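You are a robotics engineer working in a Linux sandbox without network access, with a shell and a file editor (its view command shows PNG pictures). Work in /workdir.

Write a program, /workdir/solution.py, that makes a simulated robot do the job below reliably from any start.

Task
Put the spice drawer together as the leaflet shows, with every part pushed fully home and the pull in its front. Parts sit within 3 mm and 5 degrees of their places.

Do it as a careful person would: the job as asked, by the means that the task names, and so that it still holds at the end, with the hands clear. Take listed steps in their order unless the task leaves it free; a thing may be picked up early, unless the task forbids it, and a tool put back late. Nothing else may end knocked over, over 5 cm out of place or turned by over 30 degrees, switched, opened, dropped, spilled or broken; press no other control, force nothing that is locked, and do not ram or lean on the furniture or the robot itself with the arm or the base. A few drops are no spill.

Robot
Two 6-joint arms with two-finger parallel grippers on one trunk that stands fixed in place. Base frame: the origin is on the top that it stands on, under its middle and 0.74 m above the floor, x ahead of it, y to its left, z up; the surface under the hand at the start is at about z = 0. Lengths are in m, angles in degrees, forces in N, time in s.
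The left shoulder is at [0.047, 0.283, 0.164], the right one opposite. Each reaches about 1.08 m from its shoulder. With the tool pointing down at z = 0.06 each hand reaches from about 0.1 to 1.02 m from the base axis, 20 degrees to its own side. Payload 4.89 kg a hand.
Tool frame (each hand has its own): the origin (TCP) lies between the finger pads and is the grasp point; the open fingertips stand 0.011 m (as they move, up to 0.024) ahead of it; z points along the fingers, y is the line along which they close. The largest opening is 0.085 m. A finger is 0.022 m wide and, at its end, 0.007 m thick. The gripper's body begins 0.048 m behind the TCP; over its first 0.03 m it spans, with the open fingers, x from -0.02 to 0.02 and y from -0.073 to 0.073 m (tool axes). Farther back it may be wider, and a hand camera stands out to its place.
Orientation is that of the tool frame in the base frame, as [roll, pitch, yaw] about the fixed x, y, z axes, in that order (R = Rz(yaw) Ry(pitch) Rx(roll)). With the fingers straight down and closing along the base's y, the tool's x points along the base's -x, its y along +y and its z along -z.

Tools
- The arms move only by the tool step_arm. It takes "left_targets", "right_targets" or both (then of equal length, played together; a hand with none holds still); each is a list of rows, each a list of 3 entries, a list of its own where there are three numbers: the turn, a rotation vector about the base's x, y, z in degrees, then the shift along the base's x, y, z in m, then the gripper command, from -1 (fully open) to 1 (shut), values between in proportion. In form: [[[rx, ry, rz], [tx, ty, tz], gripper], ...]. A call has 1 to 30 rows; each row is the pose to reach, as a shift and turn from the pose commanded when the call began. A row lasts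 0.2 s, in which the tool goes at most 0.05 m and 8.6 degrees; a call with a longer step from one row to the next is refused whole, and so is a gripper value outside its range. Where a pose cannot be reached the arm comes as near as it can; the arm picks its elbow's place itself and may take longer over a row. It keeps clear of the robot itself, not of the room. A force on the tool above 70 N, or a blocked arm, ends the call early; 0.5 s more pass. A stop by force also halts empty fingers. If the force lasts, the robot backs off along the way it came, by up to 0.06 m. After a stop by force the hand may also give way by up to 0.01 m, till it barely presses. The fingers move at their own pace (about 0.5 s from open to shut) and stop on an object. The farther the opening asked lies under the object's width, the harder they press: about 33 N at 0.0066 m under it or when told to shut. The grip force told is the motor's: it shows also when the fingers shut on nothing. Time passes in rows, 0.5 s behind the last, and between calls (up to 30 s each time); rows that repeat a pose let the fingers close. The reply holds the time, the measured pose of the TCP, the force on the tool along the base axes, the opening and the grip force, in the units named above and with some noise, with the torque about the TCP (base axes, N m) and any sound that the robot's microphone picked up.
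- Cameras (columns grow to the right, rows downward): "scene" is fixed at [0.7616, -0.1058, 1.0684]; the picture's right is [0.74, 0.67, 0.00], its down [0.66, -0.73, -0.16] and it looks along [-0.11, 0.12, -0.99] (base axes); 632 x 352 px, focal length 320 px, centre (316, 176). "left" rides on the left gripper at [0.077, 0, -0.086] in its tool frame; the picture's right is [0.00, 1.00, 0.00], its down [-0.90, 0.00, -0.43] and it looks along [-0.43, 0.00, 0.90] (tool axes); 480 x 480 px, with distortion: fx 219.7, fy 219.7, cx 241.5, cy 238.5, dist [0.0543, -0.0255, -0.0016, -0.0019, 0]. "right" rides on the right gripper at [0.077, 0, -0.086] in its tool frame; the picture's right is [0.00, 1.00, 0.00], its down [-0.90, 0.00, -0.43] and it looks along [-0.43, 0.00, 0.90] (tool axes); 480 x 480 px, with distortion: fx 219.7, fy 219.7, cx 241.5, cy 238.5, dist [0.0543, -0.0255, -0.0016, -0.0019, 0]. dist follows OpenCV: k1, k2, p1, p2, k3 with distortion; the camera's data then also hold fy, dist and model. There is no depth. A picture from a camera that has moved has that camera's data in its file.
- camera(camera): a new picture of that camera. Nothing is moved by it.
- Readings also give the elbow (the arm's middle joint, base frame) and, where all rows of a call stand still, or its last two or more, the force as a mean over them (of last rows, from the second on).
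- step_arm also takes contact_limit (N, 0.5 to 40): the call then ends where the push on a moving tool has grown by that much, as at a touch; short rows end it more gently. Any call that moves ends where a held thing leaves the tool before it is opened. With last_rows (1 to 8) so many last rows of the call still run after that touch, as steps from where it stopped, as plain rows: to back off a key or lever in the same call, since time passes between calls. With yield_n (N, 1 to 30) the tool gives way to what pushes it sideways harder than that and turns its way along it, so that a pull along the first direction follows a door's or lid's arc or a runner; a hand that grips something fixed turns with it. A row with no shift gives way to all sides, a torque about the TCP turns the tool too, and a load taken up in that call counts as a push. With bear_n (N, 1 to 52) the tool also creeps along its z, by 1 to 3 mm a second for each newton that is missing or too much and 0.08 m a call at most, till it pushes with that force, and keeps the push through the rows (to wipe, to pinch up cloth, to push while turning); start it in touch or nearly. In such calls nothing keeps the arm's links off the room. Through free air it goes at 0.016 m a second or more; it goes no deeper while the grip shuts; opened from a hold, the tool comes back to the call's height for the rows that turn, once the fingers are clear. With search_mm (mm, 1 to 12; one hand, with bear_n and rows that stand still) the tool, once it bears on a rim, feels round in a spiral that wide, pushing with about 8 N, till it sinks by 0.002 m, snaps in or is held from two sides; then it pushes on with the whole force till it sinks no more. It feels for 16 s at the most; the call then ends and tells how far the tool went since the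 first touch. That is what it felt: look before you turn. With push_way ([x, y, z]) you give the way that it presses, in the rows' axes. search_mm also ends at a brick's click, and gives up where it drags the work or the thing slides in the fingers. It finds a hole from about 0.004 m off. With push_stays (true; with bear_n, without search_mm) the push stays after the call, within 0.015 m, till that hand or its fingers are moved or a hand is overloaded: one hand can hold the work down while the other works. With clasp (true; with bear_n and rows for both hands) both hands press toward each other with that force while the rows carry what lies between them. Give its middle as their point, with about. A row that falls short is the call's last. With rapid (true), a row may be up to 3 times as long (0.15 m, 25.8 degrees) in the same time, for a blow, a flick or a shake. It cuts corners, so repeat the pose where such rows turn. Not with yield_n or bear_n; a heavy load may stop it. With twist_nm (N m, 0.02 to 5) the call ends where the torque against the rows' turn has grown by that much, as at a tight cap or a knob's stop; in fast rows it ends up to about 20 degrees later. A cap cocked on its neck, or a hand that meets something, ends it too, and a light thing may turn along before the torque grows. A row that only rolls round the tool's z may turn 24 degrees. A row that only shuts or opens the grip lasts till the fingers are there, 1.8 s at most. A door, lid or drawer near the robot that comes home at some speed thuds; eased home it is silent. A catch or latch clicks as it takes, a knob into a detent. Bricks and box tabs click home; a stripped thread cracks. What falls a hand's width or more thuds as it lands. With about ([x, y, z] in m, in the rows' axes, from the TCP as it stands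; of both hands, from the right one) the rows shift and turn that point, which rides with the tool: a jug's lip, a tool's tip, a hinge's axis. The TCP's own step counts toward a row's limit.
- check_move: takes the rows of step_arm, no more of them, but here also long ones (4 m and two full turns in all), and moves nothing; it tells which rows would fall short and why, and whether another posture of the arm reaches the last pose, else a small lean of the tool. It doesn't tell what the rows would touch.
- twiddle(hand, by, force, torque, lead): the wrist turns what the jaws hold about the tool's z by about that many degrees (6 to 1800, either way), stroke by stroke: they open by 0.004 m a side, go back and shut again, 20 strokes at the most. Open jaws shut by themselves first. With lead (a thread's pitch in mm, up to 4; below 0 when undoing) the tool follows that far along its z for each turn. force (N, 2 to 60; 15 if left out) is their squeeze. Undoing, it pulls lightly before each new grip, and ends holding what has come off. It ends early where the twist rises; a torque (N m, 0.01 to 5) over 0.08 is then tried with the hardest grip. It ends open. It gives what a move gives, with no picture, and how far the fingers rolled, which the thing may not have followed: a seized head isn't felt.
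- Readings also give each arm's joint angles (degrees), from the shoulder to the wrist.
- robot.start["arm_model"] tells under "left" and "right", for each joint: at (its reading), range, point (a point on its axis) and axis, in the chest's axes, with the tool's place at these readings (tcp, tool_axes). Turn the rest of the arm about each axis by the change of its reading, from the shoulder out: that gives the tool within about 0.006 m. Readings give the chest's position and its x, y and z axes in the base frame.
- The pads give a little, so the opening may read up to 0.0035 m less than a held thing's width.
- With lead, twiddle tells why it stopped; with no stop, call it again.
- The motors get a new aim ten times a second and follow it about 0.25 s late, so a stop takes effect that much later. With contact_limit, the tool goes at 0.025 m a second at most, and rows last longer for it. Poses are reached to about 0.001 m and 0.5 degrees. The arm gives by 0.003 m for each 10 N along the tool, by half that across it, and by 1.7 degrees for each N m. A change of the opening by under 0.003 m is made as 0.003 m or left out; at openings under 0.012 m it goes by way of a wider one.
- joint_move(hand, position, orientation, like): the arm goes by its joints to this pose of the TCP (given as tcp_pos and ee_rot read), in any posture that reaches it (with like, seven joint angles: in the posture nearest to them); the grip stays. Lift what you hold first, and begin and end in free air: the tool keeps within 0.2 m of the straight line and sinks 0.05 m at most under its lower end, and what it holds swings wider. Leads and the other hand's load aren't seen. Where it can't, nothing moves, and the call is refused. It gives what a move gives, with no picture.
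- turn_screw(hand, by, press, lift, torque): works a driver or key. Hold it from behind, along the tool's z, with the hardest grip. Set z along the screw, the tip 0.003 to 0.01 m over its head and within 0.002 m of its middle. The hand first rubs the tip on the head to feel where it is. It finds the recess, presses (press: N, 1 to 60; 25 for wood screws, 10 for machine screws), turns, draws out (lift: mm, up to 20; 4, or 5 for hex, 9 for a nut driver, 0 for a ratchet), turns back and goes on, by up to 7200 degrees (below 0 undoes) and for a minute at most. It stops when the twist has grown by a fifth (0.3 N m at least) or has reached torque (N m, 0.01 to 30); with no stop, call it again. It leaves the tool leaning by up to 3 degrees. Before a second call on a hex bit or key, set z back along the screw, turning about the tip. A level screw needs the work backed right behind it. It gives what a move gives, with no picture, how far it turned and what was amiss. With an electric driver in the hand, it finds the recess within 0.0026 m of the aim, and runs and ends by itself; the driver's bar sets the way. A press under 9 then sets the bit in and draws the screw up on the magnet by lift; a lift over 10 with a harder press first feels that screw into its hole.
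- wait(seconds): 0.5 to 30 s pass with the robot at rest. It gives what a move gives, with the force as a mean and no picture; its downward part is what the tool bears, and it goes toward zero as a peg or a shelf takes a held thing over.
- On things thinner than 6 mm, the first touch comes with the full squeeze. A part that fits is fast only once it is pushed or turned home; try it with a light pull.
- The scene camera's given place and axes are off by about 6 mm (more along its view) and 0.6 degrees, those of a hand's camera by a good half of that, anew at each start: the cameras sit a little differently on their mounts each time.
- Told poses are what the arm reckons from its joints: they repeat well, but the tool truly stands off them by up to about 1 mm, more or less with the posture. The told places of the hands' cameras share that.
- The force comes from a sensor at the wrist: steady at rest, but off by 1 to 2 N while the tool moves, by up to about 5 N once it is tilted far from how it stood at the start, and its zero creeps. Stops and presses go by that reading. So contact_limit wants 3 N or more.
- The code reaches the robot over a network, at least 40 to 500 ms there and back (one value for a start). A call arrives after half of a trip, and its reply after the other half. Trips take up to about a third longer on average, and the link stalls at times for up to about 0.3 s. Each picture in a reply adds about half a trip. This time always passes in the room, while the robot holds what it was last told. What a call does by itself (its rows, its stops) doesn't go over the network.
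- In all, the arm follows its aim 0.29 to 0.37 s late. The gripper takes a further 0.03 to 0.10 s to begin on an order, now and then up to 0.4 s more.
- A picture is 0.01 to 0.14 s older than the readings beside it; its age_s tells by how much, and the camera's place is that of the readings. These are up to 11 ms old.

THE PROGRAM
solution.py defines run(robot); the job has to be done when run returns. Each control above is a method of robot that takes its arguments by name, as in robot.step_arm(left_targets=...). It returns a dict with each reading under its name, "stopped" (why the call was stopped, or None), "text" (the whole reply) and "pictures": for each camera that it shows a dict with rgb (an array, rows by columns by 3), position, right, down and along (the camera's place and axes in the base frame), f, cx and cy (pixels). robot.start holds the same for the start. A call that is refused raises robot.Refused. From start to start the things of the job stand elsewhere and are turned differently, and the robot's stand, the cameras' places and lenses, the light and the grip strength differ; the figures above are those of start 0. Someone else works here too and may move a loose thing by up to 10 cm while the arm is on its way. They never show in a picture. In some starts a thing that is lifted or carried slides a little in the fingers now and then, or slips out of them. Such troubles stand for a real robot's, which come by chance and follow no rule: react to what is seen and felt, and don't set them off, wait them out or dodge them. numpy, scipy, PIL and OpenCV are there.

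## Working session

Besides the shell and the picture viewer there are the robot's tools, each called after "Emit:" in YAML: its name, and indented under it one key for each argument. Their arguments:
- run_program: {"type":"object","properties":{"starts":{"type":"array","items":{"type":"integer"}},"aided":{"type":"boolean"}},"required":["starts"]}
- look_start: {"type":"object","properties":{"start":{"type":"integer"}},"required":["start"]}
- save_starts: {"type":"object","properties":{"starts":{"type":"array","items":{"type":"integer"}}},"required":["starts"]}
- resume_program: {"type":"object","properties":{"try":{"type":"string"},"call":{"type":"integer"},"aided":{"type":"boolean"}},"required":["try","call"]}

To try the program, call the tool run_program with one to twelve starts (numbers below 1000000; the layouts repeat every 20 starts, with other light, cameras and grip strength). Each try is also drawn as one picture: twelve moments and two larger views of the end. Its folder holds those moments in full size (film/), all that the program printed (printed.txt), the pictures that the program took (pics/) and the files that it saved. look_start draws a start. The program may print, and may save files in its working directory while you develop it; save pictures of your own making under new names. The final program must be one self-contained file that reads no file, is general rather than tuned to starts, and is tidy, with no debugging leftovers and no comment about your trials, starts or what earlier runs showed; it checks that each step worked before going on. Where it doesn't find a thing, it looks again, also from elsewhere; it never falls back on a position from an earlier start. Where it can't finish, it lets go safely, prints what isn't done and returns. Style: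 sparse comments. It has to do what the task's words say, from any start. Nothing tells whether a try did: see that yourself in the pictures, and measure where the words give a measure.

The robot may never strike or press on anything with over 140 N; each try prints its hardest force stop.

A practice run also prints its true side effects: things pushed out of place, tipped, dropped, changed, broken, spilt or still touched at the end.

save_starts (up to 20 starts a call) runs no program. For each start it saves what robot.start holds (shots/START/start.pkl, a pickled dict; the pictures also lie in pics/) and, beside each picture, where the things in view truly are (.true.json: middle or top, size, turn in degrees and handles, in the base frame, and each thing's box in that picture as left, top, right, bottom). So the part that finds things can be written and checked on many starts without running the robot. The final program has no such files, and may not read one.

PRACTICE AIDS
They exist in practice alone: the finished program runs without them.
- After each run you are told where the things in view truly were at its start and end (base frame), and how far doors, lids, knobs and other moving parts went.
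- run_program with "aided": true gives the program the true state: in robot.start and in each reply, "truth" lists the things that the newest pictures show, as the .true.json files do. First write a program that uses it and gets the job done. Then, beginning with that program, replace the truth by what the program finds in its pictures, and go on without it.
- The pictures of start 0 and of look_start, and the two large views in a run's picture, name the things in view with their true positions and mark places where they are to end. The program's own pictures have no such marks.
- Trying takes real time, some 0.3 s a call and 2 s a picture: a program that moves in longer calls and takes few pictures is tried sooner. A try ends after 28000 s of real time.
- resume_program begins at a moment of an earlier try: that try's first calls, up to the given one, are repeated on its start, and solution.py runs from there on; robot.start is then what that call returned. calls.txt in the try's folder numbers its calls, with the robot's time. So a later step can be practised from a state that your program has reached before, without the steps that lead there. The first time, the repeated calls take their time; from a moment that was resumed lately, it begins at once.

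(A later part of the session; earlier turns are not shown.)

```bash
cd /workdir; cat src/e_scene.py src/f_handle.py
```

```text
# ---------------------------------------------------------------- keeping track of the parts

SEATED = (0.5, 0.8, 0.1, 0.2, 0.1, 0.8)


def recognised(met, parts, least):
    share, count = np.array([met[part] for part in parts]).T
    return count.sum() > 25 and share @ count / count.sum() > least and (share[count > 60] > least - 0.2).all()


def midway(a, b):
    """The level frame between two points whose y points to the first."""
    return at(*(a + b) / 2, np.degrees(np.arctan2(*(a - b)[1::-1])) - 90)


def ways_to_lie(shape):
    if shape in (SLAT, PULL):
        turns = [(0, 0, 0)] + [(0, -18, 0), (0, 90, 0)] * (shape is PULL)
    else:
        turns = np.outer((0, 90, -90, 45, -45), np.eye(3)[(shape.high - shape.low).argmax()])
    return [shape.resting(turn) for turn in turns]


class Bench:
    """Where the board, the leaflet and the parts are, and the looking that finds it out."""

    def __init__(self, robot):
        self.rig = Rig(robot)
        self.arms = self.rig.arms
        self.board, self.leaflet = Part("board", BOARD), Part("leaflet", LEAFLET)
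        self.front = Part("front", FRONT, 18)
        self.sides = {s: Part(f"{name} side", SIDES[s], 10, at(-5, s * SIDE_Y)) for s, name in ((1, "right"), (-1, "left"))}
        self.slats = [Part(f"{name} slat", SLAT, 48, at(-9 - (k + 0.5) * SLAT_WIDTH, 0, SLAT_Z))
                      for k, name in enumerate(("first", "second", "third"))]
        self.back = Part("back", BACK, 10, at(BACK_DADO - 5))
        self.long = Part("long divider", LONG, 6, at(CROSS_DADO - 5, 0, FLOOR_Z, 90))
        self.short = Part("short divider", SHORT, 6, at(CROSS_DADO - 5, 0, FLOOR_Z))
        self.pull = Part("pull", PULL, 26, at(16, 0, HOLE_Z))
        self.parts = [self.front, *self.sides.values(), *self.slats, self.back, self.long, self.short, self.pull]
        self.easel = None

    @property
    def known(self):
        return [part for part in self.parts if part.known]

    @property
    def loose(self):
        """The parts outside the drawer, and its front, the largest first."""
        return sorted((part for part in self.parts if part.parent is None), key=lambda part: -norm(part.shape.high - part.shape.low))

    @property
    def drawer(self):
        return [self.front] + [part for part in self.parts if part.parent is self.front]

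    def across(self, x, z):
        """The frame midway between like points of the two sides."""
        return midway(*(apply(side.pose(), (x, 0, z)) for side in self.sides.values()))

    def spread(self, x):
        """How far each side stands out from its place, this far behind the front."""
        return {s: s * apply(side.T, (x, 0, 0))[1] - SIDE_Y for s, side in self.sides.items()}

    def place_of(self, part):
        """Where a part between the sides belongs as these stand now."""
        if part is self.long:
            return midway(apply(self.back.pose(), (1, 0, FLOOR_Z)), apply(self.front.T, (-5.1, 0, FLOOR_Z)))
        return self.across(part.home[0, 3] + 5, part.home[2, 3])

    def is_home(self, part, tolerance):
        off = inv(part.home) @ part.T
        askew = np.degrees(np.arccos(min(off[0, 0], 1))) if part is self.pull else norm(turn_of(off))
        miss = apply(off, part.shape.middle) - part.shape.middle
        return abs(miss[2]) < 1.5 and norm(miss) < tolerance and askew < 4.5

    def park(self, arm):
        if distance(arm.aim, arm.parking) > 5:
            arm.travel(arm.parking, rest=0)

    def easiest(self, arm, poses, beside=None):
        """The first of the poses that keeps the arm clear of the leaflet and the other arm, else the one that comes nearest to it."""
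        return min(poses, key=lambda T: arm.strain(T, self.easel, beside))

    def watch(self, arm, x, y, aside, z, lean):
        """Takes a hand where its camera sees the work, leaning in from its own side."""
        s = arm.side
        poses = [self.front.T @ at(x + 30, y, z + 15 * k, 3 * k * s) @ hand(-30 - 25 * k, (aside + 10 * k) * s, 0, 0, -lean * s) for k in range(8)]
        arm.travel(self.easiest(arm, poses, arm.other.pose), 0)

    def calibrate(self):
        """Finds where each hand's camera sits from how it sees the finger pads."""
        for arm in self.arms:
            pads = Part("pads", pads_shape(arm.width))
            pads.parent = arm
            bare = View(self.rig.state["pictures"][arm.name], arm, {arm: Link(arm.pose)}, {})
            scan([bare], [pads], [pads], arm.seat, (12, 12, 15, 0, 0, 0), (3, 1), arm.mount, blur=4)
            fit([bare], [pads], [pads], {arm.seat: (3, 3, 3, 0.1, 0.1, 0.1)})

    def find_leaflet(self, papers, span, step):
        scan(papers, [self.leaflet], [self.leaflet], self.leaflet, span, step, blur=5)
        self.easel = cKDTree(apply(self.leaflet.T, EASEL))

    def survey(self, attempt):
        """Finds the board, the leaflet and the parts, and with them how the hands' cameras are turned."""
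        for arm in self.arms:
            arm.travel(hand(520 + 20 * attempt, 220 * arm.side, 480, (15 * attempt - 135) * arm.side))
        views = self.rig.views(*self.arms)
        papers = [View(paper_only(view.picture), view.arm, view.tools, view.hands) for view in views]
        place = candidates(views, [], BOARD, np.eye(4), np.array([200, -400]), np.array([900, 400]), 8.0, 1)[0]
        self.board.T = place @ at(yaw=180 * (place[0, 0] < 0))
        self.leaflet.T = self.board.T @ at(-340)
        self.find_leaflet(papers, (84, 204, 0, 0, 0, 28), (12, 4))

        views += self.tour(0)
        scan(views, [self.board], [self.board], self.board, (15, 15, 0, 0, 0, 3), (3, 1), blur=4)
        free = {self.board: (5, 5, 0.3, 0.05, 0.05, 1)}
        free.update({arm.seat: (0.05, 0.05, 0.05, 0.5, 0.5, 0.5) for arm in self.arms})
        free.update({view.tools[view.arm]: STEADY for view in views})
        met = fit(views, [self.board], [self.board], free, (6, 5, 4, 4, 2.5, 2.5, 1.5, 1.5))
        self.board.known = recognised(met, [self.board], 0.5)
        if not self.board.known:
            raise Trouble("the kit's board was not found")
        self.find_leaflet(papers, (16, 16, 0, 0, 0, 3), (4, 1))
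        corners = apply(self.board.T, BOARD.corners)[:, :2]
        for part in self.loose:
            laid_out = at(z=RAIL_TOP if part.shape is SLAT else BOARD_TOP) @ part.shape.resting((0, 0, 0))
            part.known = search(views, part, self.known, [laid_out], corners.min(0), corners.max(0)) > 0.6
        free.update({part: part.play(RESTING) for part in self.known})
        fit(views, self.known + [self.board], self.known + [self.board], free, (2.5, 1.5, 1.5))
        for part in self.known:
            part.stand, part.tint = part.T, np.median(tints(best_views(views, part.middle), part, []), 0)

    def tour(self, x):
        """Views of the whole board from along a line on it; a hand leans where its arm would else touch the leaflet."""
        views = []
        for arm in self.arms:
            s = arm.side
            self.park(arm.other)
            for T in (hand(0, 250 * s, 175, 90 * s), hand(-10, 250 * s, 175), hand(10, 70 * s, 150, 0, -30 * s), hand(0, 130 * s, 175, -90 * s)):
                leaning = [self.board.T @ pose((x, 290 * s, 0), (lean * s, 0, 0)) @ at(y=-290 * s) @ T for lean in (0, 10, 20)]
                T = self.easiest(arm, leaning)
                if arm.strain(T, self.easel) < 12:
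                    arm.travel(T)
                    views += self.rig.views(arm)
        return views

    def seek(self, wanted):
        """Looks over the board again, and searches on and around it for what is no longer where it was."""
        views, corners = [], apply(self.board.T, BOARD.corners)[:, :2]
        for x in (0, 80, -50):
            views += self.tour(x)
            for part in self.loose:
                near = best_views(views, part.middle)
                if part.known and near:
                    scan(near, [part], self.known, part, (6, 6, 0, 0, 0, 4), (3, 2), level_frame(part))
                    part.known = trial(near, part, self.known, RESTING) > 0.55
            for part in self.loose:
                if not part.known:
                    others = [other for other in self.known + [self.board] if other.parent is not part]
                    rests = [at(z=z) @ rest for z in (BOARD_TOP, RAIL_TOP + 2, 0, 61) for rest in ways_to_lie(part.shape)]
                    part.known = search(views, part, others, rests, corners.min(0) - 100, corners.max(0) + 100, askew=True) > 0.55
            if wanted.known and self.front.known:
                return
        raise Trouble(f"the {wanted.name if self.front.known else 'front'} can't be found")

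    def refine(self, views, wanted, reaches=(4, 3, 2, 1.5, 1.5)):
        free = {link: STEADY for link in views[0].tools.values()}
        for part in wanted:
            free[part] = part.play(RESTING if part.parent is None else SEATED if part.parent is self.front else HELD)
        met = fit(views, wanted, self.known, free, reaches)
        for view in views:
            view.arm.error = view.tools[view.arm].T @ inv(view.arm.pose)
        return met

    def align(self, views, wanted):
        """Roughly takes out of each view how far its hand stands off its told pose."""
        for view in views:
            scan([view], wanted, self.known, view.tools[view.arm], (3, 3, 1.5, 0, 0, 0), (1.5, 1), view.arm.mount)

    def look_at_loose(self, arm, part):
        views = self.rig.views(arm)
        track(views, part, self.known, (15, 15, 0, 0, 0, 10), (RESTING, RESTING), level_frame(part))
        part.known = recognised(self.refine(views, [part]), [part], 0.55)
        if not part.known:
            raise Trouble(f"the {part.name} is no longer where it was")

    def track_held(self, views, part):
        if part.shape is SLAT:
            track(views, part, self.known, (10, 1, 3, 8, 15, 0), np.add((HELD, SLID), ROCKING), inv(part.T) @ at(z=part.grasp[2, 3] - 3))
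        else:
            track(views, part, self.known, (10, 1, 15, 0, 20, 0), (HELD, SLID), inv(part.T) @ at(z=8), at(z=10))

    def check_hold(self, met, part):
        slide = part.T @ part.grasp
        if not recognised(met, [part], 0.5):
            part.T = inv(part.grasp)
        elif abs(slide[0, 3]) < 9 and -4 < slide[2, 3] < 3 + 0.3 * part.shape.high[2] and (np.abs(turn_of(slide)[:2]) < (6, 12)).all():
            return
        raise Trouble(f"the {part.name} has slid in the fingers")

    def look_at_drawer(self, new=None, span=None, hidden=False):
        """Both hands look at the drawer and at what one of them holds; tells whether a newly set part is within a span of its place."""
        views = self.rig.views(*self.arms)
        self.front.T = at(*self.front.T[:2, 3], BOARD_TOP, yaw_of(self.front.T))
        for part in self.drawer[1:]:
            place = part.home if part in self.sides.values() else part.T
            part.T = at(*place[:2, 3], part.home[2, 3], yaw_of(part.T))
        held, old = [arm.held for arm in self.arms if arm.held and not hidden], [part for part in self.drawer if part is not new]
        expected, pivot = self.front.T, at(-60 * (len(self.drawer) > 1))
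        if scan(views, old, self.known, self.front, (18, 12, 0, 0, 0, 6), (3, 1.5), pivot) < 0.55:
            self.front.T = expected
            scan(views, old, self.known, self.front, (48, 36, 0, 0, 0, 14), (4, 2), pivot, blur=4)
        self.align(views, old)
        self.refine(views, old, (6, 5, 4, 2.5))
        for part in old[3:9]:
            off = inv(self.place_of(part)) @ part.pose()
            part.T = inv(self.front.T) @ self.place_of(part) @ at(*np.clip(off[:2, 3], -1, 1), 0, np.clip(yaw_of(off), -0.4, 0.4))
        for part in held:
            self.track_held(views, part)
        if new:
            plays = (HELD, SLID) if span[2] else (SEATED, np.where(span, 1.5, SEATED))
            track(views, new, self.known, span, plays, at(*new.shape.middle), at(z=0.75 * span[2]))
        met = self.refine(views, self.drawer + held, (3, 2, 1.5, 1.5))
        if not recognised(met, old[:3], 0.55):
            raise Trouble("the drawer is not as it was")
        for part in held:
            self.check_hold(met, part)
        return new and recognised(met, [new], 0.45)


# ---------------------------------------------------------------- taking parts and putting them down

ENGAGED = 8.0


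def turns_alike(shape):
    """Turns that leave a part looking the same."""
    return [(0, 0, 0)] + [(0, 0, 180)] * (shape in (SLAT, LONG, SHORT)) + [(15, 0, 0), (-15, 0, 0)] * (shape is PULL)


def has_room(T, opening, points):
    return not hand_shape(opening).holds(apply(inv(T), points), -1.5).any()


class Handler(Bench):
    def grasps(self, part, arm):
        """Poses of the tool on the part from which it can be set in, the best first."""
        across = -90 * arm.side
        if part is self.pull:
            return [pose((13, 0, 0), (0, pitch, 0)) @ hand(z=fingertip(26) - depth) for pitch, depth in ((0, 7), (-10, 4))]
        if part is self.short:
            return [hand(0, y * arm.side, 32, across) for y in (22, -22)]
        if part in self.sides.values():
            return [hand(x, 0, 42) for x in (-43, -60)]
        z = {FRONT: 48, BACK: 40, LONG: 32, SLAT: fingertip(48) - 2}[part.shape]
        return [hand(0, y, z, -90 if part is self.long else across) for y in (0, 16, -16) + (30, -30) * (part is not self.long)]

    def edge_holds(self, part, grasp):
        """Holds across the height of a board that lies flat; they leave the grasp free for the other hand."""
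        if part.shape in (SLAT, PULL):
            return []
        height, ends = part.shape.high[2], apply(inv(grasp), part.shape.corners)[:, 0]
        spots = [*np.arange(ends.max() - 13, 55, -25), *np.arange(ends.min() + 13, -55, 25)]
        return [grasp @ pose((x, 0, grasp[2, 3] - height / 2), (face, 0, 0)) @ at(z=part.thickness / 2 - fingertip(height), yaw=spin)
                for x, face, spin in product(spots, (90, -90), (0, 180))]

    def letting_go(self, part, grasp):
        """The tool's pose at the drawer when the part is let go."""
        return self.front.T @ (at(SIDE_END + 15, 0, SLAT_Z) if part.shape is SLAT else part.home) @ grasp

    def bracing(self, arm, part, grasp):
        """The pose in which the shut fingers keep the drawer from sliding away as the other hand pushes the part in."""
        x, out = (9, 1) if part.shape is SLAT else (SIDE_END + 5, -1)
        poses = [self.front.T @ pose((x + out * gap, 0, z), (0, out * lean, 0)) @ pose(turn=(-aside * arm.side, 0, 0))
                 @ hand(z=fingertip(0), heading=-90 * arm.side)
                 for (gap, z, lean), aside in product(((9, 10, 20), (10.5, 14, 12), (12, 22, 6), (13, 25, 1)), (0, 10, 20))]
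        return self.easiest(arm, poses, self.letting_go(part, grasp))

    def fitting_strain(self, arm, part, grasp):
        T = self.letting_go(part, grasp)
        strain = arm.strain(T, self.easel)
        if part.shape in (SLAT, PULL):
            strain += arm.other.strain(self.bracing(arm.other, part, grasp), self.easel, T)
        return strain

    def off_the_floor(self, T, width):
        """The tool pose drawn back till the fingertips clear what the parts lie on."""
        tips = apply(T, box((-11, 11), (-width / 2 - 7, width / 2 + 7), (fingertip(width),)))
        floor = BOARD_TOP * BOARD.holds(apply(inv(self.board.T), tips) * (1, 1, 0) + (0, 0, 1), -12).any()
        return T @ at(z=max(floor + 0.9 - tips[:, 2].min(), 0) / T[2, 2])

    def around(self, part):
        """Points on all that a hand or the part may run into."""
        return np.vstack([apply(other.pose(), other.shape.points) for other in self.known + [self.leaflet] if other is not part]
                         + [apply(other.stand, STANDS[other.shape]) for other in self.parts[1:] if other.stand is not None])

    def choose(self, part):
        """The easiest way to take the part: an arm, its hold, the grip's width and spare opening, and the other hand's grasp if it takes over."""
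        around, options = self.around(part), []
        for fitter in self.arms:
            for rank, grasp in enumerate(self.grasps(part, fitter)):
                ways = [(fitter, grasp, part.thickness)] + [(fitter.other, hold, part.shape.high[2]) for hold in self.edge_holds(part, grasp)]
                fitting = 30 * self.fitting_strain(fitter, part, grasp) + 150 * rank
                for (arm, hold, width), turn in product(ways, turns_alike(part.shape)):
                    place = part.T @ pose(turn=turn)
                    if (place @ hold)[2, 2] > -0.6:
                        continue
                    T = self.off_the_floor(place @ hold, width)
                    if not (has_room(T, width, around) and has_room(T, width + 9, around)):
                        continue
                    spare = 24 if has_room(T, width + 24, around) else 9
                    aside = arm.side * apply(inv(self.board.T), part.middle)[1]
                    cost = fitting + 30 * arm.strain(T, self.easel) + abs(turn[0]) + 0.3 * (abs(arm.twist(T)) - aside) + 600 * T[2, 2]
                    cost += 300 * (arm is not fitter) - 10 * spare + 500 * sum(norm(T[:3, 3] - miss) < 9 for miss in part.misses)
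                    options.append((cost, place, arm, inv(place) @ T, width, spare, None if arm is fitter else grasp))
        if not options:
            self.drag(part)
            raise Trouble(f"the {part.name} lay so that it could not be taken")
        _, part.T, *way = min(options, key=lambda option: option[0])
        return way

    def drag(self, part):
        """Presses the shut fingertips on the part and draws it toward free room."""
        def crowding(shift):
            swept = sum(part.shape.holds(apply(inv(pose(k * shift) @ part.T), around), -1).sum() for k in np.linspace(0.1, 1, 10))
            beyond = np.abs(apply(inv(self.board.T), part.middle + shift)[:2]) - BOARD.high[:2] + 40
            return swept + 100 * np.exp(-tall.query(points + shift)[0] / 25).mean() + max(*beyond, 0)
        around, points = self.around(part), apply(part.T, part.shape.points)
        tall = cKDTree(around[around[:, 2] > RAIL_TOP + 5])
        shift = min((apply(at(yaw=yaw), (way, 0, 0)) for yaw in range(0, 360, 15) for way in (30, 60)), key=crowding)
        reach = 0.6 * (points[norm(points - part.middle).argmax()] - part.middle)
        touches = [hand(*(part.middle + k * reach)[:2], points[:, 2].max() + fingertip(0), heading)
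                   for k in (0, 0.5, -0.5, 1, -1) for heading in range(0, 360, 30)]
        options = [(arm, T) for T in touches for arm in self.arms if has_room(T, 0, around) and arm.strain(T, self.easel) < 15]
        if options:
            arm, touch = options[0][0], inv(part.T) @ options[0][1]
            self.park(arm.other)
            arm.travel(at(z=55) @ part.T @ touch, 0)
            self.look_at_loose(arm, part)
            T, part.known = part.T @ touch, False
            if arm.go(at(z=10) @ T, at(z=-np.ptp(points[:, 2])) @ T, pace=3, contact_limit=4):
                arm.shift(shift, pace=5, bear_n=5, contact_limit=20)
            arm.aim, arm.adrift = arm.pose, True

    def pick(self, part):
        arm, part.grasp, width, spare, final = self.choose(part)
        self.park(arm.other)
        arm.travel(part.T @ part.grasp @ at(z=-55), width + spare)
        self.look_at_loose(arm, part)
        T = inv(arm.error) @ part.T @ part.grasp
        arm.go(T @ at(z=-45))
        if arm.go(T, pace=5, rest=1, contact_limit=6):
            if norm(arm.pose[:3, 3] - T[:3, 3]) > 3:
                part.misses.append(T[:3, 3])
                raise Trouble(f"the fingers met something beside the {part.name}")
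            arm.go(arm.pose @ at(z=-1))
        arm.grip(part, width)
        part.source = arm.pose @ part.T
        self.withdraw(arm)
        if final is not None:
            self.hand_over(part, final)

    def depth(self, part):
        """How far a slat is in the grooves, or the pull in its hole."""
        T = inv(self.front.T) @ part.pose()
        x, y, z = apply(T, part.shape.middle)
        if part.shape is SLAT and x < 0 and abs(y) < 10 and z < 14 and abs(T[1, 1]) > 0.98:
            return x + SLAT_WIDTH / 2 - SIDE_END
        return 28 - x if part is self.pull and norm((x - 16, y, z - HOLE_Z)) < 20 else -np.inf

    def withdraw(self, arm):
        """Lifts what the hand holds; a slat or the pull is first drawn out of the drawer."""
        out = self.depth(arm.held) + 12
        if out > 0:
            arm.shift((out if arm.held is self.pull else -out) * self.front.T[:3, 0], pace=5, contact_limit=20)
        arm.shift((0, 0, 16), pace=8)

    def meeting(self, part, grasp):
        """A pose in the air at which one hand can hold the part and the other can get to the grasp."""
        def strain(T):
            gives, takes = T @ part.grasp, T @ grasp
            strains = [taker.strain(takes @ at(z=z), self.easel, gives) + giver.strain(gives @ at(z=z), self.easel) for z in (-130, 0)]
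            return max(strains) + 0.02 * (abs(taker.twist(takes)) + abs(giver.twist(gives)))
        giver, taker = part.parent, part.parent.other
        offers = [self.board.T @ hand(*place, heading, lean) @ inv(grasp)
                  for *place, heading, lean in product((0, 100), (160, -160, 0), (200, 300), range(0, 360, 30), (45, -45))]
        for T in sorted(offers, key=strain)[:20]:
            comes = giver.route(giver.aim, T @ part.grasp)
            takes = taker.route(taker.aim, T @ grasp @ at(z=-130)) + [T @ grasp]
            leaves = [comes[-1] @ at(z=-100)] + giver.route(comes[-1] @ at(z=-100), giver.parking)
            reply = self.rig.robot.check_move(**giver.rows(comes + comes[-1:] * len(takes) + leaves),
                                              **taker.rows([taker.aim] * len(comes) + takes + takes[-1:] * len(leaves)))
            if "fall short" not in reply["text"]:
                return T
        raise Trouble(f"the hands can't meet with the {part.name}")

    def hand_over(self, part, grasp):
        """Turns a board that was taken up flat toward the other hand, which takes it in the grasp."""
        giver, taker = part.parent, part.parent.other
        offer = self.meeting(part, grasp)
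        giver.travel(offer @ part.grasp, rest=0)
        taker.travel(offer @ grasp @ at(z=-130), part.thickness + 24, rest=0)
        try:
            taker.go(offer @ grasp @ at(z=-55), rest=3)
            views = self.rig.views(*self.arms)
            self.track_held(views, part)
            self.align(views, [part])
            self.check_hold(self.refine(views, [part]), part)
            if taker.go(inv(taker.error) @ part.pose() @ grasp, pace=5, rest=1, contact_limit=6):
                raise Trouble(f"the {part.name} could not be handed over")
            taker.grip(part, part.thickness)
        except Trouble:
            taker.go(offer @ grasp @ at(z=-130), pace=15)
            raise
        giver.held, part.T, part.grasp = None, inv(grasp), grasp
        giver.set_opening(giver.held_width + 20)
        giver.go(giver.aim @ at(z=-100), pace=15)

    def put_down(self, arm):
        """Takes what the hand holds back to its stand, feeling for the gap between the blocks, or else to where it came from."""
        part, T = arm.held, arm.error @ arm.pose
        if self.depth(part) < ENGAGED:
            self.withdraw(arm)
            arm.shift((0, 0, max(130 - arm.aim[2, 3], 0)), pace=15)
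            self.park(arm.other)
            places = [place @ pose(turn=turn) for place in (part.stand, part.source) if place is not None for turn in turns_alike(part.shape)]
            T = min(places @ inv(part.T), key=lambda T: max(arm.strain(T, self.easel), 15))
            arm.travel(at(z=50) @ T, rest=0)
            for y in (0, 2, -2, 0):
                arm.go(at(z=max(arm.aim[2, 3] - T[2, 3], 0) + 4) @ T @ at(y=y))
                arm.go(at(z=-1) @ T @ at(y=y), pace=4, rest=1, contact_limit=4)
                if arm.pose[2, 3] < T[2, 3] + 5:
                    break
        place = T @ part.T
        arm.let_go().T = place
        for gap in (3.5, 12):
            arm.set_opening(arm.held_width + gap)
```

```bash
cd /workdir; cat src/c1_vision.py src/c2_search.py
```

```text
# ---------------------------------------------------------------- pictures and pose fitting

class Link:
    """A pose that a fit may adjust; it is drawn toward its anchor, or without one toward where it was."""

    def __init__(self, T, anchor=None):
        self.T, self.anchor = np.array(T, float), anchor


def chain_pose(chain):
    T = np.eye(4)
    for link in chain:
        T = T @ link.T
    return T


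class Part(Link):
    """T is the pose on its parent: the base (None), an arm that holds it, or the drawer's front."""

    def __init__(self, name, shape, thickness=0.0, home=np.eye(4)):
        super().__init__(np.eye(4))
        self.name, self.shape, self.thickness, self.home = name, shape, thickness, home
        self.parent = self.grasp = self.source = self.stand = self.tint = None
        self.known = False
        self.misses = []

    def chain(self, view=None):
        if self.parent is None:
            return [self]
        if isinstance(self.parent, Part):
            return self.parent.chain(view) + [self]
        return [view.tools[self.parent] if view else Link(self.parent.error @ self.parent.pose), self]

    def pose(self, view=None):
        return chain_pose(self.chain(view))

    @property
    def middle(self):
        return apply(self.pose(), self.shape.middle)

    def attach(self, parent):
        T = self.pose()
        self.parent = parent
        self.T = inv(chain_pose(self.chain()[:-1])) @ T

    def play(self, deviations):
        """Six standard deviations along the parent's axes, restated along the part's own."""
        return np.sqrt(np.reshape(deviations, (2, 3)) ** 2 @ self.T[:3, :3] ** 2).ravel()


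def camera_pose(picture):
    T = np.eye(4)
    T[:3, :3] = Rotation.from_matrix(np.array([picture[k] for k in ("right", "down", "along")]).T).as_matrix()
    T[:3, 3] = 1000 * np.asarray(picture["position"])
    return T


@cache
def hand_shape(width):
    """The room that a gripper and its wrist take, in the tool frame."""
    w, tip = width / 2, fingertip(width)
    solids = [box((-40, 40), (-45, 45), (-260, -70)), box((-20, 20), (-46, 46), (-70, -50)), box((40, 100), (-24, 24), (-135, -92))]
    for s in (1, -1):
        solids += [box((-11.5, 11.5), (s * (w - 0.3), s * (w + 8)), (tip - 39, tip + 0.5)),
                   box((-9, 9), (s * w, s * (w + 13.5)), (tip - 39, tip - 9)),
                   np.vstack([box((-20, 20), (s * (w + 2), s * (w + 27)), (tip - 60, tip - 44)),
                              box((-14, 14), (s * (w + 2), s * (w + 15)), (tip - 36,)),
                              box((-20, 20), (s * 8, s * (62 + 0.28 * w)), (-85, -60))])]
    return Shape(solids, spacing=15)


def pads_shape(width):
    pad = np.vstack([box((-11, 8), (0, 6.45), (-37.3, 0.3)), box((11,), (1.3, 6.45), (-37.3, -3.4))]) + (0, width / 2, fingertip(width))
    return Shape([pad, pad * (1, -1, 1)], spacing=1.0)


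def fingertip(width):
    """How far the fingertips stand ahead of the TCP."""
    return np.sqrt(57.15 ** 2 - (width / 2 - 5.3) ** 2) - 33.4


class View:
    """A picture with the poses of the camera and of both hands."""

    def __init__(self, picture, arm, tools, hands):
        self.picture, self.rgb = picture, np.asarray(picture["rgb"])
        self.ycc = cv2.GaussianBlur(cv2.cvtColor(self.rgb.astype(np.float32), cv2.COLOR_RGB2YCrCb), (0, 0), 0.6)
        self.size = np.array(self.rgb.shape[1::-1])
        self.focal = np.array([picture["f"], picture.get("fy", picture["f"])])
        self.centre = np.array([picture["cx"], picture["cy"]])
        self.dist = picture.get("dist", np.zeros(5))
        self.arm, self.tools, self.hands = arm, tools, hands
        self.chain = [tools[arm], arm.seat, Link(arm.mount)] if arm else [Link(camera_pose(picture))]

    def pose(self):
        return chain_pose(self.chain)

    def pixels(self, q):
        """Pixels of points given in the camera's frame; far outside the picture for points that it can't see."""
        depth = np.maximum(q[..., 2], 1e-3)
        x, y = np.clip(q[..., 0] / depth, -1.5, 1.5), np.clip(q[..., 1] / depth, -1.5, 1.5)
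        k1, k2, p1, p2, k3 = self.dist
        r = np.minimum(x * x + y * y, 2.6)
        f = 1 + r * (k1 + r * (k2 + r * k3))
        uv = np.stack([x * f + 2 * p1 * x * y + p2 * (r + 2 * x * x), y * f + p1 * (r + 2 * y * y) + 2 * p2 * x * y], -1)
        return np.where(q[..., 2:] > 5, uv * self.focal + self.centre, -1000)

    def inside(self, uv, border=4):
        return ((uv > border) & (uv < self.size - 1 - border)).all(-1)

    def clear(self, points, parts):
        """Which of the points (base frame) neither a part nor a hand hides."""
        eye = self.pose()[:3, 3]
        left = np.arange(len(points))
        blocks = [(self.hands[a], self.tools[a].T, 0.7) for a in self.hands] + [(p.shape, p.pose(self), 0) for p in parts]
        for shape, T, margin in blocks:
            local = inv(T)
            e, p = apply(local, eye), apply(local, points[left])
            way = p - e
            t = np.clip(way @ (shape.middle - e) / (way * way).sum(1), 0, 1)
            near = np.nonzero(norm(e + t[:, None] * way - shape.middle) < norm(shape.high - shape.middle) + 1)[0]
            left = np.delete(left, near[shape.hides(e, p[near], margin)])
        clear = np.zeros(len(points), bool)
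        clear[left] = True
        return clear

    def edges(self, wanted, parts):
        """Per wanted part, the edge samples that should show here: pixels, normals, and which lie well apart from other edges."""
        camera = self.pose()
        found = []
        for part in wanted:
            shape, T = part.shape, part.pose(self)
            facing = np.einsum("nkd,nd->nk", shape.faces, apply(inv(T), camera[:3, 3]) - shape.points) > 0
            uv = self.pixels(apply(inv(camera) @ T, shape.points))
            i = np.nonzero(self.inside(uv) & ((facing[:, 0] != facing[:, 1]) | (facing[:, 0] & shape.sharp)))[0]
            i = i[self.clear(apply(T, shape.points[i]), parts)]
            along = self.pixels(apply(inv(camera) @ T, shape.points[i] + 0.1 * shape.ways[i])) - uv[i]
            found.append((part, i, uv[i], along[:, ::-1] * (-1, 1) / np.maximum(norm(along), 1e-9)[:, None]))
        uv, normal = (np.vstack([f[k] for f in found]) for k in (2, 3))
        a, b = cKDTree(uv).query_pairs(4.5, output_type="ndarray").T
        alike = (normal[a] * normal[b]).sum(1)
        gap = np.abs(((uv[a] - uv[b]) * (normal[a] + np.sign(alike)[:, None] * normal[b])).sum(1)) / 2
        beside = (gap > 0.4) & (gap < 3) & (np.abs(alike) > 0.9)
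        alone = ~np.isin(np.arange(len(uv)), np.r_[a[beside], b[beside]])
        alone = np.split(alone, np.cumsum([len(f[1]) for f in found])[:-1])
        return [(*f, a) for f, a in zip(found, alone) if len(a) > 2]

    @cached_property
    def edge_distances(self):
        """For twelve directions, how far each pixel is from an edge that runs that way."""
        dx, dy = (cv2.Sobel(self.ycc, cv2.CV_32F, *d) for d in ((1, 0), (0, 1)))
        edge = cv2.Canny(dx.astype(np.int16), dy.astype(np.int16), 18, 36, L2gradient=True) > 0
        way = np.degrees(np.arctan2(2 * (dx * dy).sum(2), (dx * dx - dy * dy).sum(2))) + 180
        return np.array([cv2.distanceTransform((~edge | (np.abs(wrap(way - 30 * k)) > 32)).astype(np.uint8), cv2.DIST_L2, 3)
                         for k in range(12)])

    def edge_gap(self, q, further):
        """Pixels from each point (camera frame) to the nearest edge that runs toward the further point."""
        uv = self.pixels(q)
        way = self.pixels(further) - uv
        k = np.round(np.degrees(np.arctan2(way[..., 1], way[..., 0])) / 15).astype(int) % 12
        u, v = np.moveaxis(np.clip(np.round(uv).astype(int), 0, self.size - 1), -1, 0)
        return np.where(self.inside(uv), self.edge_distances[k, v, u], 9)

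    def offsets(self, uv, normal, reach):
        """Signed distance in pixels to the likeliest edge along each normal, and that edge's strength."""
        s = np.arange(-reach - 1, reach + 1.01, 0.25)
        profile = 0
        for k in (-1, 0, 1):
            m = ((uv + k * normal[:, ::-1] * (1, -1))[:, None] + s[:, None] * normal[:, None]).astype(np.float32)
            profile = profile + cv2.remap(self.ycc, m[..., 0], m[..., 1], cv2.INTER_CUBIC, borderMode=cv2.BORDER_REPLICATE) / 3
        slope, s = norm(profile[:, 4:] - profile[:, :-4]), s[2:-2]
        mid = slope[:, 1:-1]
        score = ((mid >= slope[:, :-2]) & (mid > slope[:, 2:])) * np.minimum(mid, 20 + 0.2 * mid) * np.exp(-0.5 * (s[1:-1] / reach) ** 2)
        best, rows = score.argmax(1) + 1, np.arange(len(uv))
        a, b, c = (slope[rows, best + k] for k in (-1, 0, 1))
        seen = score.max(1) > 2.5
        return np.where(seen, s[best] + 0.125 * (a - c) / np.minimum(a - 2 * b + c, -1e-6), reach), b * seen


def fit(views, wanted, parts, free, reaches=(4, 2.5, 1.5, 1.5)):
    """Moves the free links (link: its six standard deviations) until the wanted parts' edges lie on those in the views.

    Returns for each wanted part the share of its edges that are met, the few cross edges counting for more,
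    and how many samples could be seen."""
    links = list(free)
    before = [link.T if link.anchor is None else link.anchor for link in links]
    stiffness = 1 / np.concatenate([free[link] for link in links]).astype(float) ** 2
    for reach in reaches:
        moved = [inv(T) @ link.T for T, link in zip(before, links)]
        H = np.diag(stiffness)
        g = -stiffness * np.concatenate([np.r_[T[:3, 3], turn_of(T)] for T in moved])
        tally = {part: np.zeros((2, 3)) for part in wanted}
        for view in views:
            camera = view.pose()
            for part, i, uv, normal, alone in view.edges(wanted, parts):
                error, strength = view.offsets(uv, normal, reach)
                axis = np.abs(part.shape.ways[i]).argmax(1)
                tally[part] += np.bincount(axis, alone & (np.abs(error) < 0.8) & (strength > 5), 3), np.bincount(axis, alone, 3)
                weight = np.minimum(strength / 15, 1) ** 2 / (1 + (4 * error / reach) ** 2) ** 2 / (0.4 * reach) ** 2
                weight[~alone] *= 0.25
                world = apply(part.pose(view), part.shape.points[i])
                q = apply(inv(camera), world)
                slope = np.stack([((view.pixels(q + 0.01 * d) - uv) * normal).sum(1) for d in np.eye(3)], 1) / 0.01
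                slope = slope @ camera[:3, :3].T
                J = np.zeros((len(i), len(g)))
                for chain, sign in ((part.chain(view), 1), (view.chain, -1)):
                    for n, link in enumerate(chain):
                        if link in free:
                            frame = chain_pose(chain[:n + 1])
                            local, k = slope @ frame[:3, :3], 6 * links.index(link)
                            J[:, k:k + 6] += sign * np.c_[local, np.radians(np.cross(apply(inv(frame), world), local))]
                H += J.T @ (J * weight[:, None])
                g += J.T @ (weight * error)
        for link, step in zip(links, np.linalg.solve(H, g).reshape(-1, 6)):
            link.T = link.T @ pose(step[:3], step[3:])
    return {part: ((met / np.sqrt(count + 1)).sum() / max(np.sqrt(count).sum(), 1), count.sum()) for part, (met, count) in tally.items()}


# ---------------------------------------------------------------- searching

RESTING = (1.5, 1.5, 0.2, 0.1, 0.1, 1.5)
FALLEN = (1.5, 1.5, 1.5, 2, 2, 1.5)
STEADY = (1, 1, 1, 0.1, 0.1, 0.1)
HELD = (0.4, 0.4, 0.4, 0.3, 0.3, 0.3)
SLID = (1.5, 0.4, 1.5, 0.3, 1.5, 0.3)
ROCKING = (0, 0, 0, 0.7, 0, 0)


def grid(counts):
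    return np.array(list(product(*(range(-n, n + 1) for n in counts))), float)


def scan(views, wanted, parts, link, span, step, frame=np.eye(4), blur=3.0):
    """Tries a grid of moves of the link about a frame on it, leaves it where the edges agree best and returns that score."""
    samples, of_camera = [], link in views[0].chain
    for view in views:
        points, ways, to_camera = [], [], np.eye(4)
        for part, i, *_ in view.edges(wanted, parts):
            if not of_camera:
                chain = part.chain(view)
                to_camera = inv(view.pose()) @ chain_pose(chain[:chain.index(link) + 1]) @ frame
            T = inv(view.pose() @ to_camera) @ part.pose(view)
            points.append(apply(T, part.shape.points[i]))
            ways.append(part.shape.ways[i] @ T[:3, :3].T)
        if points:
            every = 1 + sum(map(len, points)) // 140
            samples.append((view, to_camera, np.vstack(points)[::every], np.vstack(ways)[::every], every))
    if not samples:
        return 0.0
    step = np.repeat(step, 3)
    moves, around = grid(np.round(span / step).astype(int)) * step, grid(np.sign(span).astype(int))
    for blur in (blur, 0.6 * blur, 0.35 * blur):
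        score = 0
        for view, to_camera, points, ways, every in samples:
            T = to_camera @ pose(moves[:, :3], moves[:, 3:])
            score = score + every * np.exp(-0.5 * (view.edge_gap(apply(T, points), apply(T, points + ways)) / blur) ** 2).sum(1)
        best, step = moves[np.argsort(-score)[:12]], step * 0.4
        moves = (best[:, None] + around * step).reshape(-1, 6)
    move = frame @ pose(best[0, :3], best[0, 3:]) @ inv(frame)
    link.T = link.T @ (inv(move) if of_camera else move)
    return score.max() / sum(every * len(points) for _, _, points, _, every in samples)


def edge_field(views, parts, low, high, z, scale):
    """Edges of all views laid onto a level plane, as doubled directions; those that truly lie in the plane add up."""
    x, y = np.meshgrid(np.arange(low[0], high[0], scale), np.arange(low[1], high[1], scale))
    points = np.dstack([x, y, np.full(x.shape, z)])
    field, total = 0, 1e-6
    for view in views:
        q = apply(inv(view.pose()), points)
        uv = view.pixels(q).astype(np.float32)
        coarse = points[2::4, 2::4] - (0, 0, 2)
        clear = view.clear(coarse.reshape(-1, 3), parts).reshape(coarse.shape[:2]).astype(np.float32)
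        weight = view.inside(uv) * cv2.resize(clear, x.shape[::-1]) / np.maximum(norm(q), 250) ** 2
        flat = cv2.GaussianBlur(cv2.remap(view.ycc, uv[..., 0], uv[..., 1], cv2.INTER_LINEAR), (0, 0), 0.5)
        dx, dy = (cv2.Sobel(flat, cv2.CV_32F, *d, scale=0.125) for d in ((1, 0), (0, 1)))
        tensor = np.dstack([(dx * dx - dy * dy).sum(2), 2 * (dx * dy).sum(2)])
        field = field + tensor * (weight / ((dx * dx + dy * dy).sum(2) + 40))[..., None]
        total = total + weight
    return (field / total[..., None]).astype(np.float32)


def candidates(views, parts, shape, rest, low, high, scale=2.0, count=4):
    """The likeliest places, but for a half turn, of a shape that rests as given with its middle between two corners."""
    points, ways, height = shape.outline(rest)
    radius = int(norm(points[:, :2]).max() / scale) + 2
    low, high = low - radius * scale, high + radius * scale
    field = edge_field(views, parts, low, high, height, scale)
    doubled = 2 * np.arctan2(ways[:, 0], -ways[:, 1])
    yaws = np.arange(0, 180, np.clip(130 / radius, 1.5, 10))
    scores = []
    for yaw in yaws:
        template = np.zeros((2 * radius + 1, 2 * radius + 1, 2), np.float32)
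        u, v = np.round(apply(at(yaw=yaw), points)[:, :2] / scale + radius).astype(int).T
        np.add.at(template, (v, u), np.c_[np.cos(doubled + np.radians(2 * yaw)), np.sin(doubled + np.radians(2 * yaw))] / len(points))
        scores.append(cv2.matchTemplate(field, template, cv2.TM_CCORR))
    score, best = np.max(scores, 0), np.argmax(scores, 0)
    found = []
    for _ in range(count):
        v, u = np.unravel_index(score.argmax(), score.shape)
        found.append(at(*(low + scale * (radius + np.array([u, v]))), 0, yaws[best[v, u]]))
        score[max(v - 5, 0):v + 6, max(u - 5, 0):u + 6] = -1
    return found


def level_frame(part):
    return inv(part.pose()) @ at(*part.middle, yaw_of(part.pose()))


def overlaps(shape, T, others):
    return any(other.shape.holds(apply(inv(other.pose()) @ T, shape.core)).mean() > 0.3 for other in others)


def tints(views, part, others):
    """The colour ratios of the pixels that the part should fill; not a number where another part is in front."""
    core, found = apply(part.pose(), part.shape.core), [np.zeros((0, 2))]
    for view in views:
        uv = view.pixels(apply(inv(view.pose()), core))
        seen = view.inside(uv) & view.clear(core, [])
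        u, v = np.round(uv[seen]).astype(int).T
        found.append(np.where(view.clear(core[seen], others)[:, None], np.diff(np.log(view.rgb[v, u] + 10.0)), np.nan))
    return np.vstack(found)


def likeness(views, part, others):
    """A factor that marks a pose down where the part's own colour does not show."""
    if part.tint is None:
        return 1.0
    alike = norm(tints(views, part, others) - part.tint) < 0.2
    return min(0.6 + 0.8 * alike.sum() / (len(alike) + 1), 1.0)


def best_views(views, point, count=4):
    seeing = [v for v in views if v.inside(v.pixels(apply(inv(v.pose()), point)), 20) and v.clear(point[None], [])[0]]
    return sorted(seeing, key=lambda v: norm(v.pose()[:3, 3] - point))[:count]


def trial(views, part, parts, play, reaches=(4, 3, 2, 1.5)):
    """Fits the part alone and tells how well it then explains the views, from 0 to 1."""
    tools = {link: link.T for view in views for link in view.tools.values()}
    share, count = fit(views, [part], parts, {part: part.play(play), **dict.fromkeys(tools, STEADY)}, reaches)[part]
    for link in tools:
        link.T = tools[link]
    return share * count / (count + 20)


def track(views, part, parts, span, plays, frame, middle=np.eye(4)):
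    """Fits the part where it is expected and where a scan about a frame on it leads; the latter has to be clearly better."""
    expected = part.T
    scan(views, [part], parts, part, (0, 1, 0, 0, 0, 0), (2.5, 2.5), frame)
    near = trial(views, part, parts, plays[0], (2.5, 1.5, 1.5)), part.T
    part.T = expected @ frame @ middle @ inv(frame)
    scan(views, [part], parts, part, span, (2.5, 2.5), frame)
    wide = trial(views, part, parts, plays[1], (2.5, 1.5, 1.5)), part.T
    part.T = wide[1] if wide[0] > near[0] + 0.07 else near[1]


def face_the_dado(views, part, parts):
    """Turns the standing back round if the notch in its top edge shows on the other side."""
    spots = apply(part.pose(), [(x, y, BACK.high[2] + 0.2) for x in (3, -3) for y in (0, -8, 8)])
    contrast = np.zeros(2)
    for view in views:
        uv = view.pixels(apply(inv(view.pose()), spots))
        if view.inside(uv).all() and view.clear(spots, parts).all():
            colours = np.array([cv2.getRectSubPix(view.ycc, (1, 1), tuple(p))[0, 0] for p in uv]).reshape(2, 3, 3)
            contrast += norm(colours[:, 0] - colours[:, 1:].mean(1))
    if contrast[1] > contrast[0]:
        part.T = part.T @ at(yaw=180)


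def search(views, part, others, rests, low, high, askew=False):
    """Puts the part where it explains the views best, and tells how sure that is, from 0 to 1."""
    tries, results, parts = [], [], others + [part]
    for rest in rests:
        for place, half in product(candidates(views, others, part.shape, rest, low, high), (0, 180)):
            part.T = place @ at(yaw=half) @ rest
            near = best_views(views, part.middle)
            if near and not overlaps(part.shape, part.T, others):
                score = scan(near, [part], parts, part, (3, 3, 0, 0, 0, 2), (3, 2), inv(rest))
                tries.append((score * likeness(near, part, others), part.T, near))
    for _, T, near in sorted(tries, key=lambda t: -t[0])[:12 if askew else 6]:
        part.T = T
        results.append((trial(near, part, parts, RESTING) * likeness(near, part, others), part.T))
        if askew and max(r[0] for r in results) < 0.8:
            part.T = T
            for span in ((3, 3, 9, 20, 20, 0), (6, 6, 6, 4, 4, 4)):
                scan(near, [part], parts, part, span, (3, 4), level_frame(part))
            results.append((trial(near, part, parts, FALLEN) * likeness(near, part, others) - 0.04, part.T))
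    sure, part.T = max((r for r in results if not overlaps(part.shape, r[1], others)), key=lambda r: r[0], default=(0.0, part.T))
    if part.shape is BACK:
        face_the_dado(best_views(views, part.middle), part, others)
    return sure


def paper_only(picture):
    """The picture with all that is bright and colourless in white, print included, and the rest in black."""
    rgb = np.asarray(picture["rgb"], np.float32)
    paper = (rgb.min(2) > 0.62 * np.percentile(rgb, 99)) & (rgb.min(2) > 0.8 * rgb.max(2))
    mask = cv2.morphologyEx(paper.astype(np.uint8), cv2.MORPH_CLOSE, np.ones((7, 7)))
    return dict(picture, rgb=np.dstack([200 * cv2.morphologyEx(mask, cv2.MORPH_OPEN, np.ones((5, 5)))] * 3))
```

```bash
cd /workdir; cat dev/hooks.py dev/dbg.py dev/e6.py dev/e12.py dev/ev.sh dev/l.py dev/sub.py
```

```text
LOG=open('log.txt','w'); CALLS=[0]; JOB=[None]; NV=[0]
def log(*a,show=False):
    j=JOB[0]; line='%4d %5.0f '%(CALLS[0],j.rig.state['clock'] if j else 0)+' '.join(map(str,a))
    LOG.write(line+'\n'); LOG.flush()
    if show: print(line)
LAST={}
def truth(out):
    for t in out.get('truth') or []:
        c=1000*np.array(t['centre']); seen=LAST.setdefault(t['name'],[])
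        if seen and min(norm(c-o) for o in seen[-9:])>6 and 'board' not in t['name']: log('TRUE',t['name'],c,'yaw',t['yaw'],'tilt',t['tilt'])
        if not seen or min(norm(c-o) for o in seen[-9:])>3: seen.append(c)
class Counting:
    def __init__(s,r): s.r=r; s.start=r.start; s.Refused=r.Refused; s.shots={}; truth(r.start)
    def __getattr__(s,k):
        f=getattr(s.r,k)
        def g(**kw):
            CALLS[0]+=1; out=f(**kw)
            if k=='camera': s.shots[kw['camera']]=out['pictures'][kw['camera']]
            truth(out)
            return out
        return g
def hook(cls,name):
    def deco(f):
        old=getattr(cls,name); setattr(cls,name,lambda self,*a,**k:f(old,self,*a,**k))
    return deco
@hook(Arm,'play')
def _(old,a,poses,**o):
    try: return old(a,poses,**o)
    finally:
        j=JOB[0]; s=''
        if j and j.easel is not None and len(poses)>2:
            c=[min((j.easel.query(np.linspace(p,q,40))[0].min()-r,k) for k,(p,q,r) in enumerate(a.posture(T)[2])) for T in poses]
            k=int(np.argmin([x[0] for x in c]))
            if c[k][0]<3: log('NEAR leaflet %.0f link %d row %d/%d (end %.0f)'%(*c[k],k+1,len(poses),c[-1][0]),p6(poses[k]))
        if a.held and j: s=' part '+str(p6(inv(j.front.T@a.held.home)@a.held.pose()))
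        log('  ',a.name[0],len(poses),o or '','at',a.pose[:3,3],'lag',a.pose[:3,3]-a.aim[:3,3],'F',a.force,'M',a.torque,'w %.1f'%a.width,s,*extra(a.rig))
@hook(Rig,'views')
def _(old,rig,*c,**k):
    vs=old(rig,*c,**k); j=JOB[0]
    if j and j.easel is not None:
        NV[0]+=1
        pickle.dump((job_state(j),{v.arm.name if v.arm else 'scene':rig.robot.shots.get(v.arm.name if v.arm else 'scene') for v in vs}),open('v%03d.pkl'%NV[0],'wb'))
    return vs
@hook(Bench,'refine')
def _(old,j,views,wanted,*a,**k):
    met=old(j,views,wanted,*a,**k)
    if a and a[0][0]==6: return met
    for v in views: overlay(v,j.known,'v%03d_%s'%(NV[0],v.arm.name))
    log('look',NV[0],' | '.join('%s %.2f/%d'%(p.name,*q) for p,q in met.items()))
    for p in wanted:
        log('      ',p.name,p6(inv(j.board.T)@p.T) if p.parent is None else p6(inv(p.home)@p.T) if p.parent is j.front else ('in hand',p6(p.T@p.grasp)))
    return met
_search=search
def search(views,part,*a,**k):
    r=_search(views,part,*a,**k); log('search',part.name,'%.2f'%r,p6(inv(JOB[0].board.T)@part.T),'mid',part.middle); return r
_init=Trouble.__init__
def _t(self,*a): _init(self,*a); log('TROUBLE',*a,show=not isinstance(a[0],Exception))
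Trouble.__init__=_t
def save(j,name):
    pickle.dump(job_state(j),open(name+'.pkl','wb')); log('SAVED',name)
@hook(Job,'install')
def _(old,j,part,attempt):
    save(j,'s%03d'%CALLS[0]); log('INSTALL',part.name,attempt); old(j,part,attempt)
@hook(Job,'finish')
def _(old,j,attempt):
    save(j,'s%03d'%CALLS[0]); log('INSTALL finish',attempt); old(j,attempt)
@hook(Job,'choose')
def _(old,j,part):
    w=old(j,part); log('CHOOSE',part.name,w[0].name,p6(w[1]),w[2],w[3],w[4] is not None,'strain %.0f'%w[0].strain(part.T@w[1],j.easel)); return w
@hook(Job,'drag')
def _(old,j,part):
    log('SHOVE',part.name); old(j,part)
def make_job(robot,resume=None):
    robot=Counting(robot)
    if resume:
        j=blank_job(); set_state(j,pickle.load(open(resume,'rb'))); j.rig.robot=robot; j.rig.state=robot.start
        CALLS[0]=int(resume[-7:-4])
    else: j=Job(robot)
    JOB[0]=j; return j

import pickle, traceback, os
np.set_printoptions(precision=2,suppress=True,linewidth=200)
def p6(T): return np.r_[T[:3,3],turn_of(T)]
def overlay(view,parts,name,scale=2,hands=False):
    im=cv2.resize(view.rgb[:,:,::-1],None,fx=scale,fy=scale,interpolation=cv2.INTER_CUBIC)
    for part,i,uv,normal,al in view.edges(parts,parts):
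        e,s=view.offsets(uv,normal,1.5)
        for p,a,b,c in zip(uv,e,s,al):
            q=(p+0.5)*scale-0.5
            cv2.circle(im,(int(round(q[0])),int(round(q[1]))),1,(0,255,0) if abs(a)<0.8 and b>5 else (0,0,255) if c else (255,128,0),-1)
    cv2.imwrite(name+'.jpg',im)
def job_state(j):
    return dict(arms=[(a.mount,a.seat.T@a.mount,a.command,a.aim,a.error,a.foot,getattr(a.held,'name',None)) for a in j.arms],
        parts=[(p.T,p.known,getattr(p.parent,'name',None)) for p in j.parts],board=j.board.T,leaflet=j.leaflet.T,
        grasps=[p.grasp for p in j.parts],sources=[p.source for p in j.parts],stands=[p.stand for p in j.parts],tints=[p.tint for p in j.parts],more=[(a.adrift,0,a.held_width) for a in j.arms],extra={k:v for k,v in vars(j).items() if k in ('site','stands')},state={k:v for k,v in j.rig.state.items() if k not in('pictures','truth')})
def set_state(j,d):
    by={x.name:x for x in j.parts+j.arms}
    for a,m in zip(j.arms,d['arms']):
        a.mount,M,a.command,a.aim,a.error,a.foot=m[:6]; a.seat.T=M@inv(a.mount); a.held=by.get(m[6])
    for a,m in zip(j.arms,d.get('more',[])): a.adrift,a.centre,a.held_width=(*m,getattr(a.held,'thickness',0))[:3]
    for p,g in zip(j.parts,d.get('grasps',[])): p.grasp=g
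    for p,g in zip(j.parts,d.get('sources',[])): p.source=g
    for p,g in zip(j.parts,d.get('stands',[])): p.stand=g
    for p,g in zip(j.parts,d.get('tints',[])): p.tint=g
    for p,(T,k,par) in zip(j.parts,d['parts']): p.T,p.known,p.parent=T,k,by.get(par)
    j.board.T,j.leaflet.T=d['board'],d['leaflet']; j.easel=cKDTree(apply(j.leaflet.T,EASEL)); vars(j).update(d['extra'])
class Fake:
    def __init__(s,start): s.start=start
def blank_job():
    return Job(Fake(pickle.load(open('/workdir/shots/0/start.pkl','rb'))))
def extra(rig): return [l[:150] for l in rig.state['text'].split('\n') if not l.startswith(('left_','right_','chest','clock')) and 'joints allow' not in l]

def run(robot):
    j=make_job(robot,RESUME)
    try:
        if not RESUME: j.calibrate(); j.persist(j.survey); log('board',p6(j.board.T),'leaflet',p6(j.leaflet.T),[p6(a.seat.T) for a in j.arms])
        for p in j.parts[1:]:
            if p.parent is not j.front: j.persist(j.install,p)
        j.persist(j.finish)
        print('done',np.array(list(j.spread(BACK_DADO).values())))
    except Trouble: save(j,'s%03d'%CALLS[0]); j.rig.robot.camera(camera='scene')
    try: j.persist(j.clear_hands)
    except Trouble: pass

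def run(robot):
    j=make_job(robot,RESUME)
    try:
        if not RESUME: j.calibrate(); j.persist(j.survey); log('board',p6(j.board.T),'leaflet',p6(j.leaflet.T),[p6(a.seat.T) for a in j.arms])
        for p in j.parts[1:]:
            if p.parent is not j.front: j.persist(j.install,p)
        j.persist(j.finish)
        print('done',np.array(list(j.spread(BACK_DADO).values())))
    except Trouble: save(j,'s%03d'%CALLS[0]); j.rig.robot.camera(camera='scene')
    try: j.persist(j.clear_hands)
    except Trouble: pass

DROP=dict(p=1.0,done=set(),armed=None,rng=None,only=None)
@hook(Job,'present')
def _(old,j,part,*a):
    if DROP['rng'] is None: DROP['rng']=np.random.default_rng(int(np.asarray(j.rig.robot.start['pictures']['left']['rgb'],int).sum()) if j.rig.robot.start.get('pictures') else 1)
    if part.name not in DROP['done'] and (DROP['only'] is None or part.name in DROP['only']):
        DROP['done'].add(part.name)
        if DROP['rng'].random()<DROP['p']: DROP['armed']=part.parent
    old(j,part,*a)
@hook(Arm,'rows')
def _(old,a,poses):
    if DROP['armed'] is not a or len(poses)<=6: return old(a,poses)
    DROP['armed']=None; rng=DROP['rng']
    k=int(rng.integers(4,max(5,min(len(poses)-2,20)))); roll=rng.choice([0,-1,1],p=[0.3,0.35,0.35])*(a.held.shape not in (SLAT,PULL))
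    log('FORCED DROP',a.held.name,'row',k,len(poses),'roll',roll,p6(poses[k]))
    tail=poses[k:k+5]; n=4*abs(roll)
    poses[k:]=[poses[k-1]@pose(turn=(7*roll*(i+1),0,0)) for i in range(n)]+[T@pose(turn=(7*roll*n,0,0)) for T in tail]
    rows=old(a,poses)
    for row in rows[a.name+'_targets'][k+n:k+n+2]: row[2]=max(-1,1-2*(a.held_width+(25,45)[abs(roll)])/85)
    return rows
for r in runs/$1*; do echo == $r; python3 dev/l.py $r 0 3000 "FORCED|TROUBLE|search|CHOOSE.*True|SHOVE" | awk '$1>24' | sed -e 's/TROUBLE/!/' -e 's/slipped out of the fingers/slipped/' | cut -c1-130; done
import sys,re
# l.py log from to
a,b=int(sys.argv[2]),int(sys.argv[3])
for l in open(sys.argv[1]+'/log.txt'):
    n=int(l[:4])
    if a<=n<=b:
        l=re.sub(r'\[\s+','[',l.rstrip()); l=re.sub(r'\s+',' ',l).replace("{'contact_limit': ","c").replace('}','').replace("('in hand', array(","hand").replace('))','').replace(' ]',']')
        if len(sys.argv)>4 and not re.search(sys.argv[4],l): continue
        l=re.sub(r' lag \[[^\]]*\]','',l) if 'LAG' not in sys.argv else l
        print(l[:230])
def sub(f,a,b):
    f='/workdir/src/'+f; s=open(f).read(); assert s.count(a)==1,(f,a,s.count(a)); open(f,'w').write(s.replace(a,b))
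def between(f,a,b,new):
    f='/workdir/src/'+f; s=open(f).read(); assert s.count(a)==1,(f,a); i=s.index(a); k=s.index(b,i+1); open(f,'w').write(s[:i]+new+s[k:])
```

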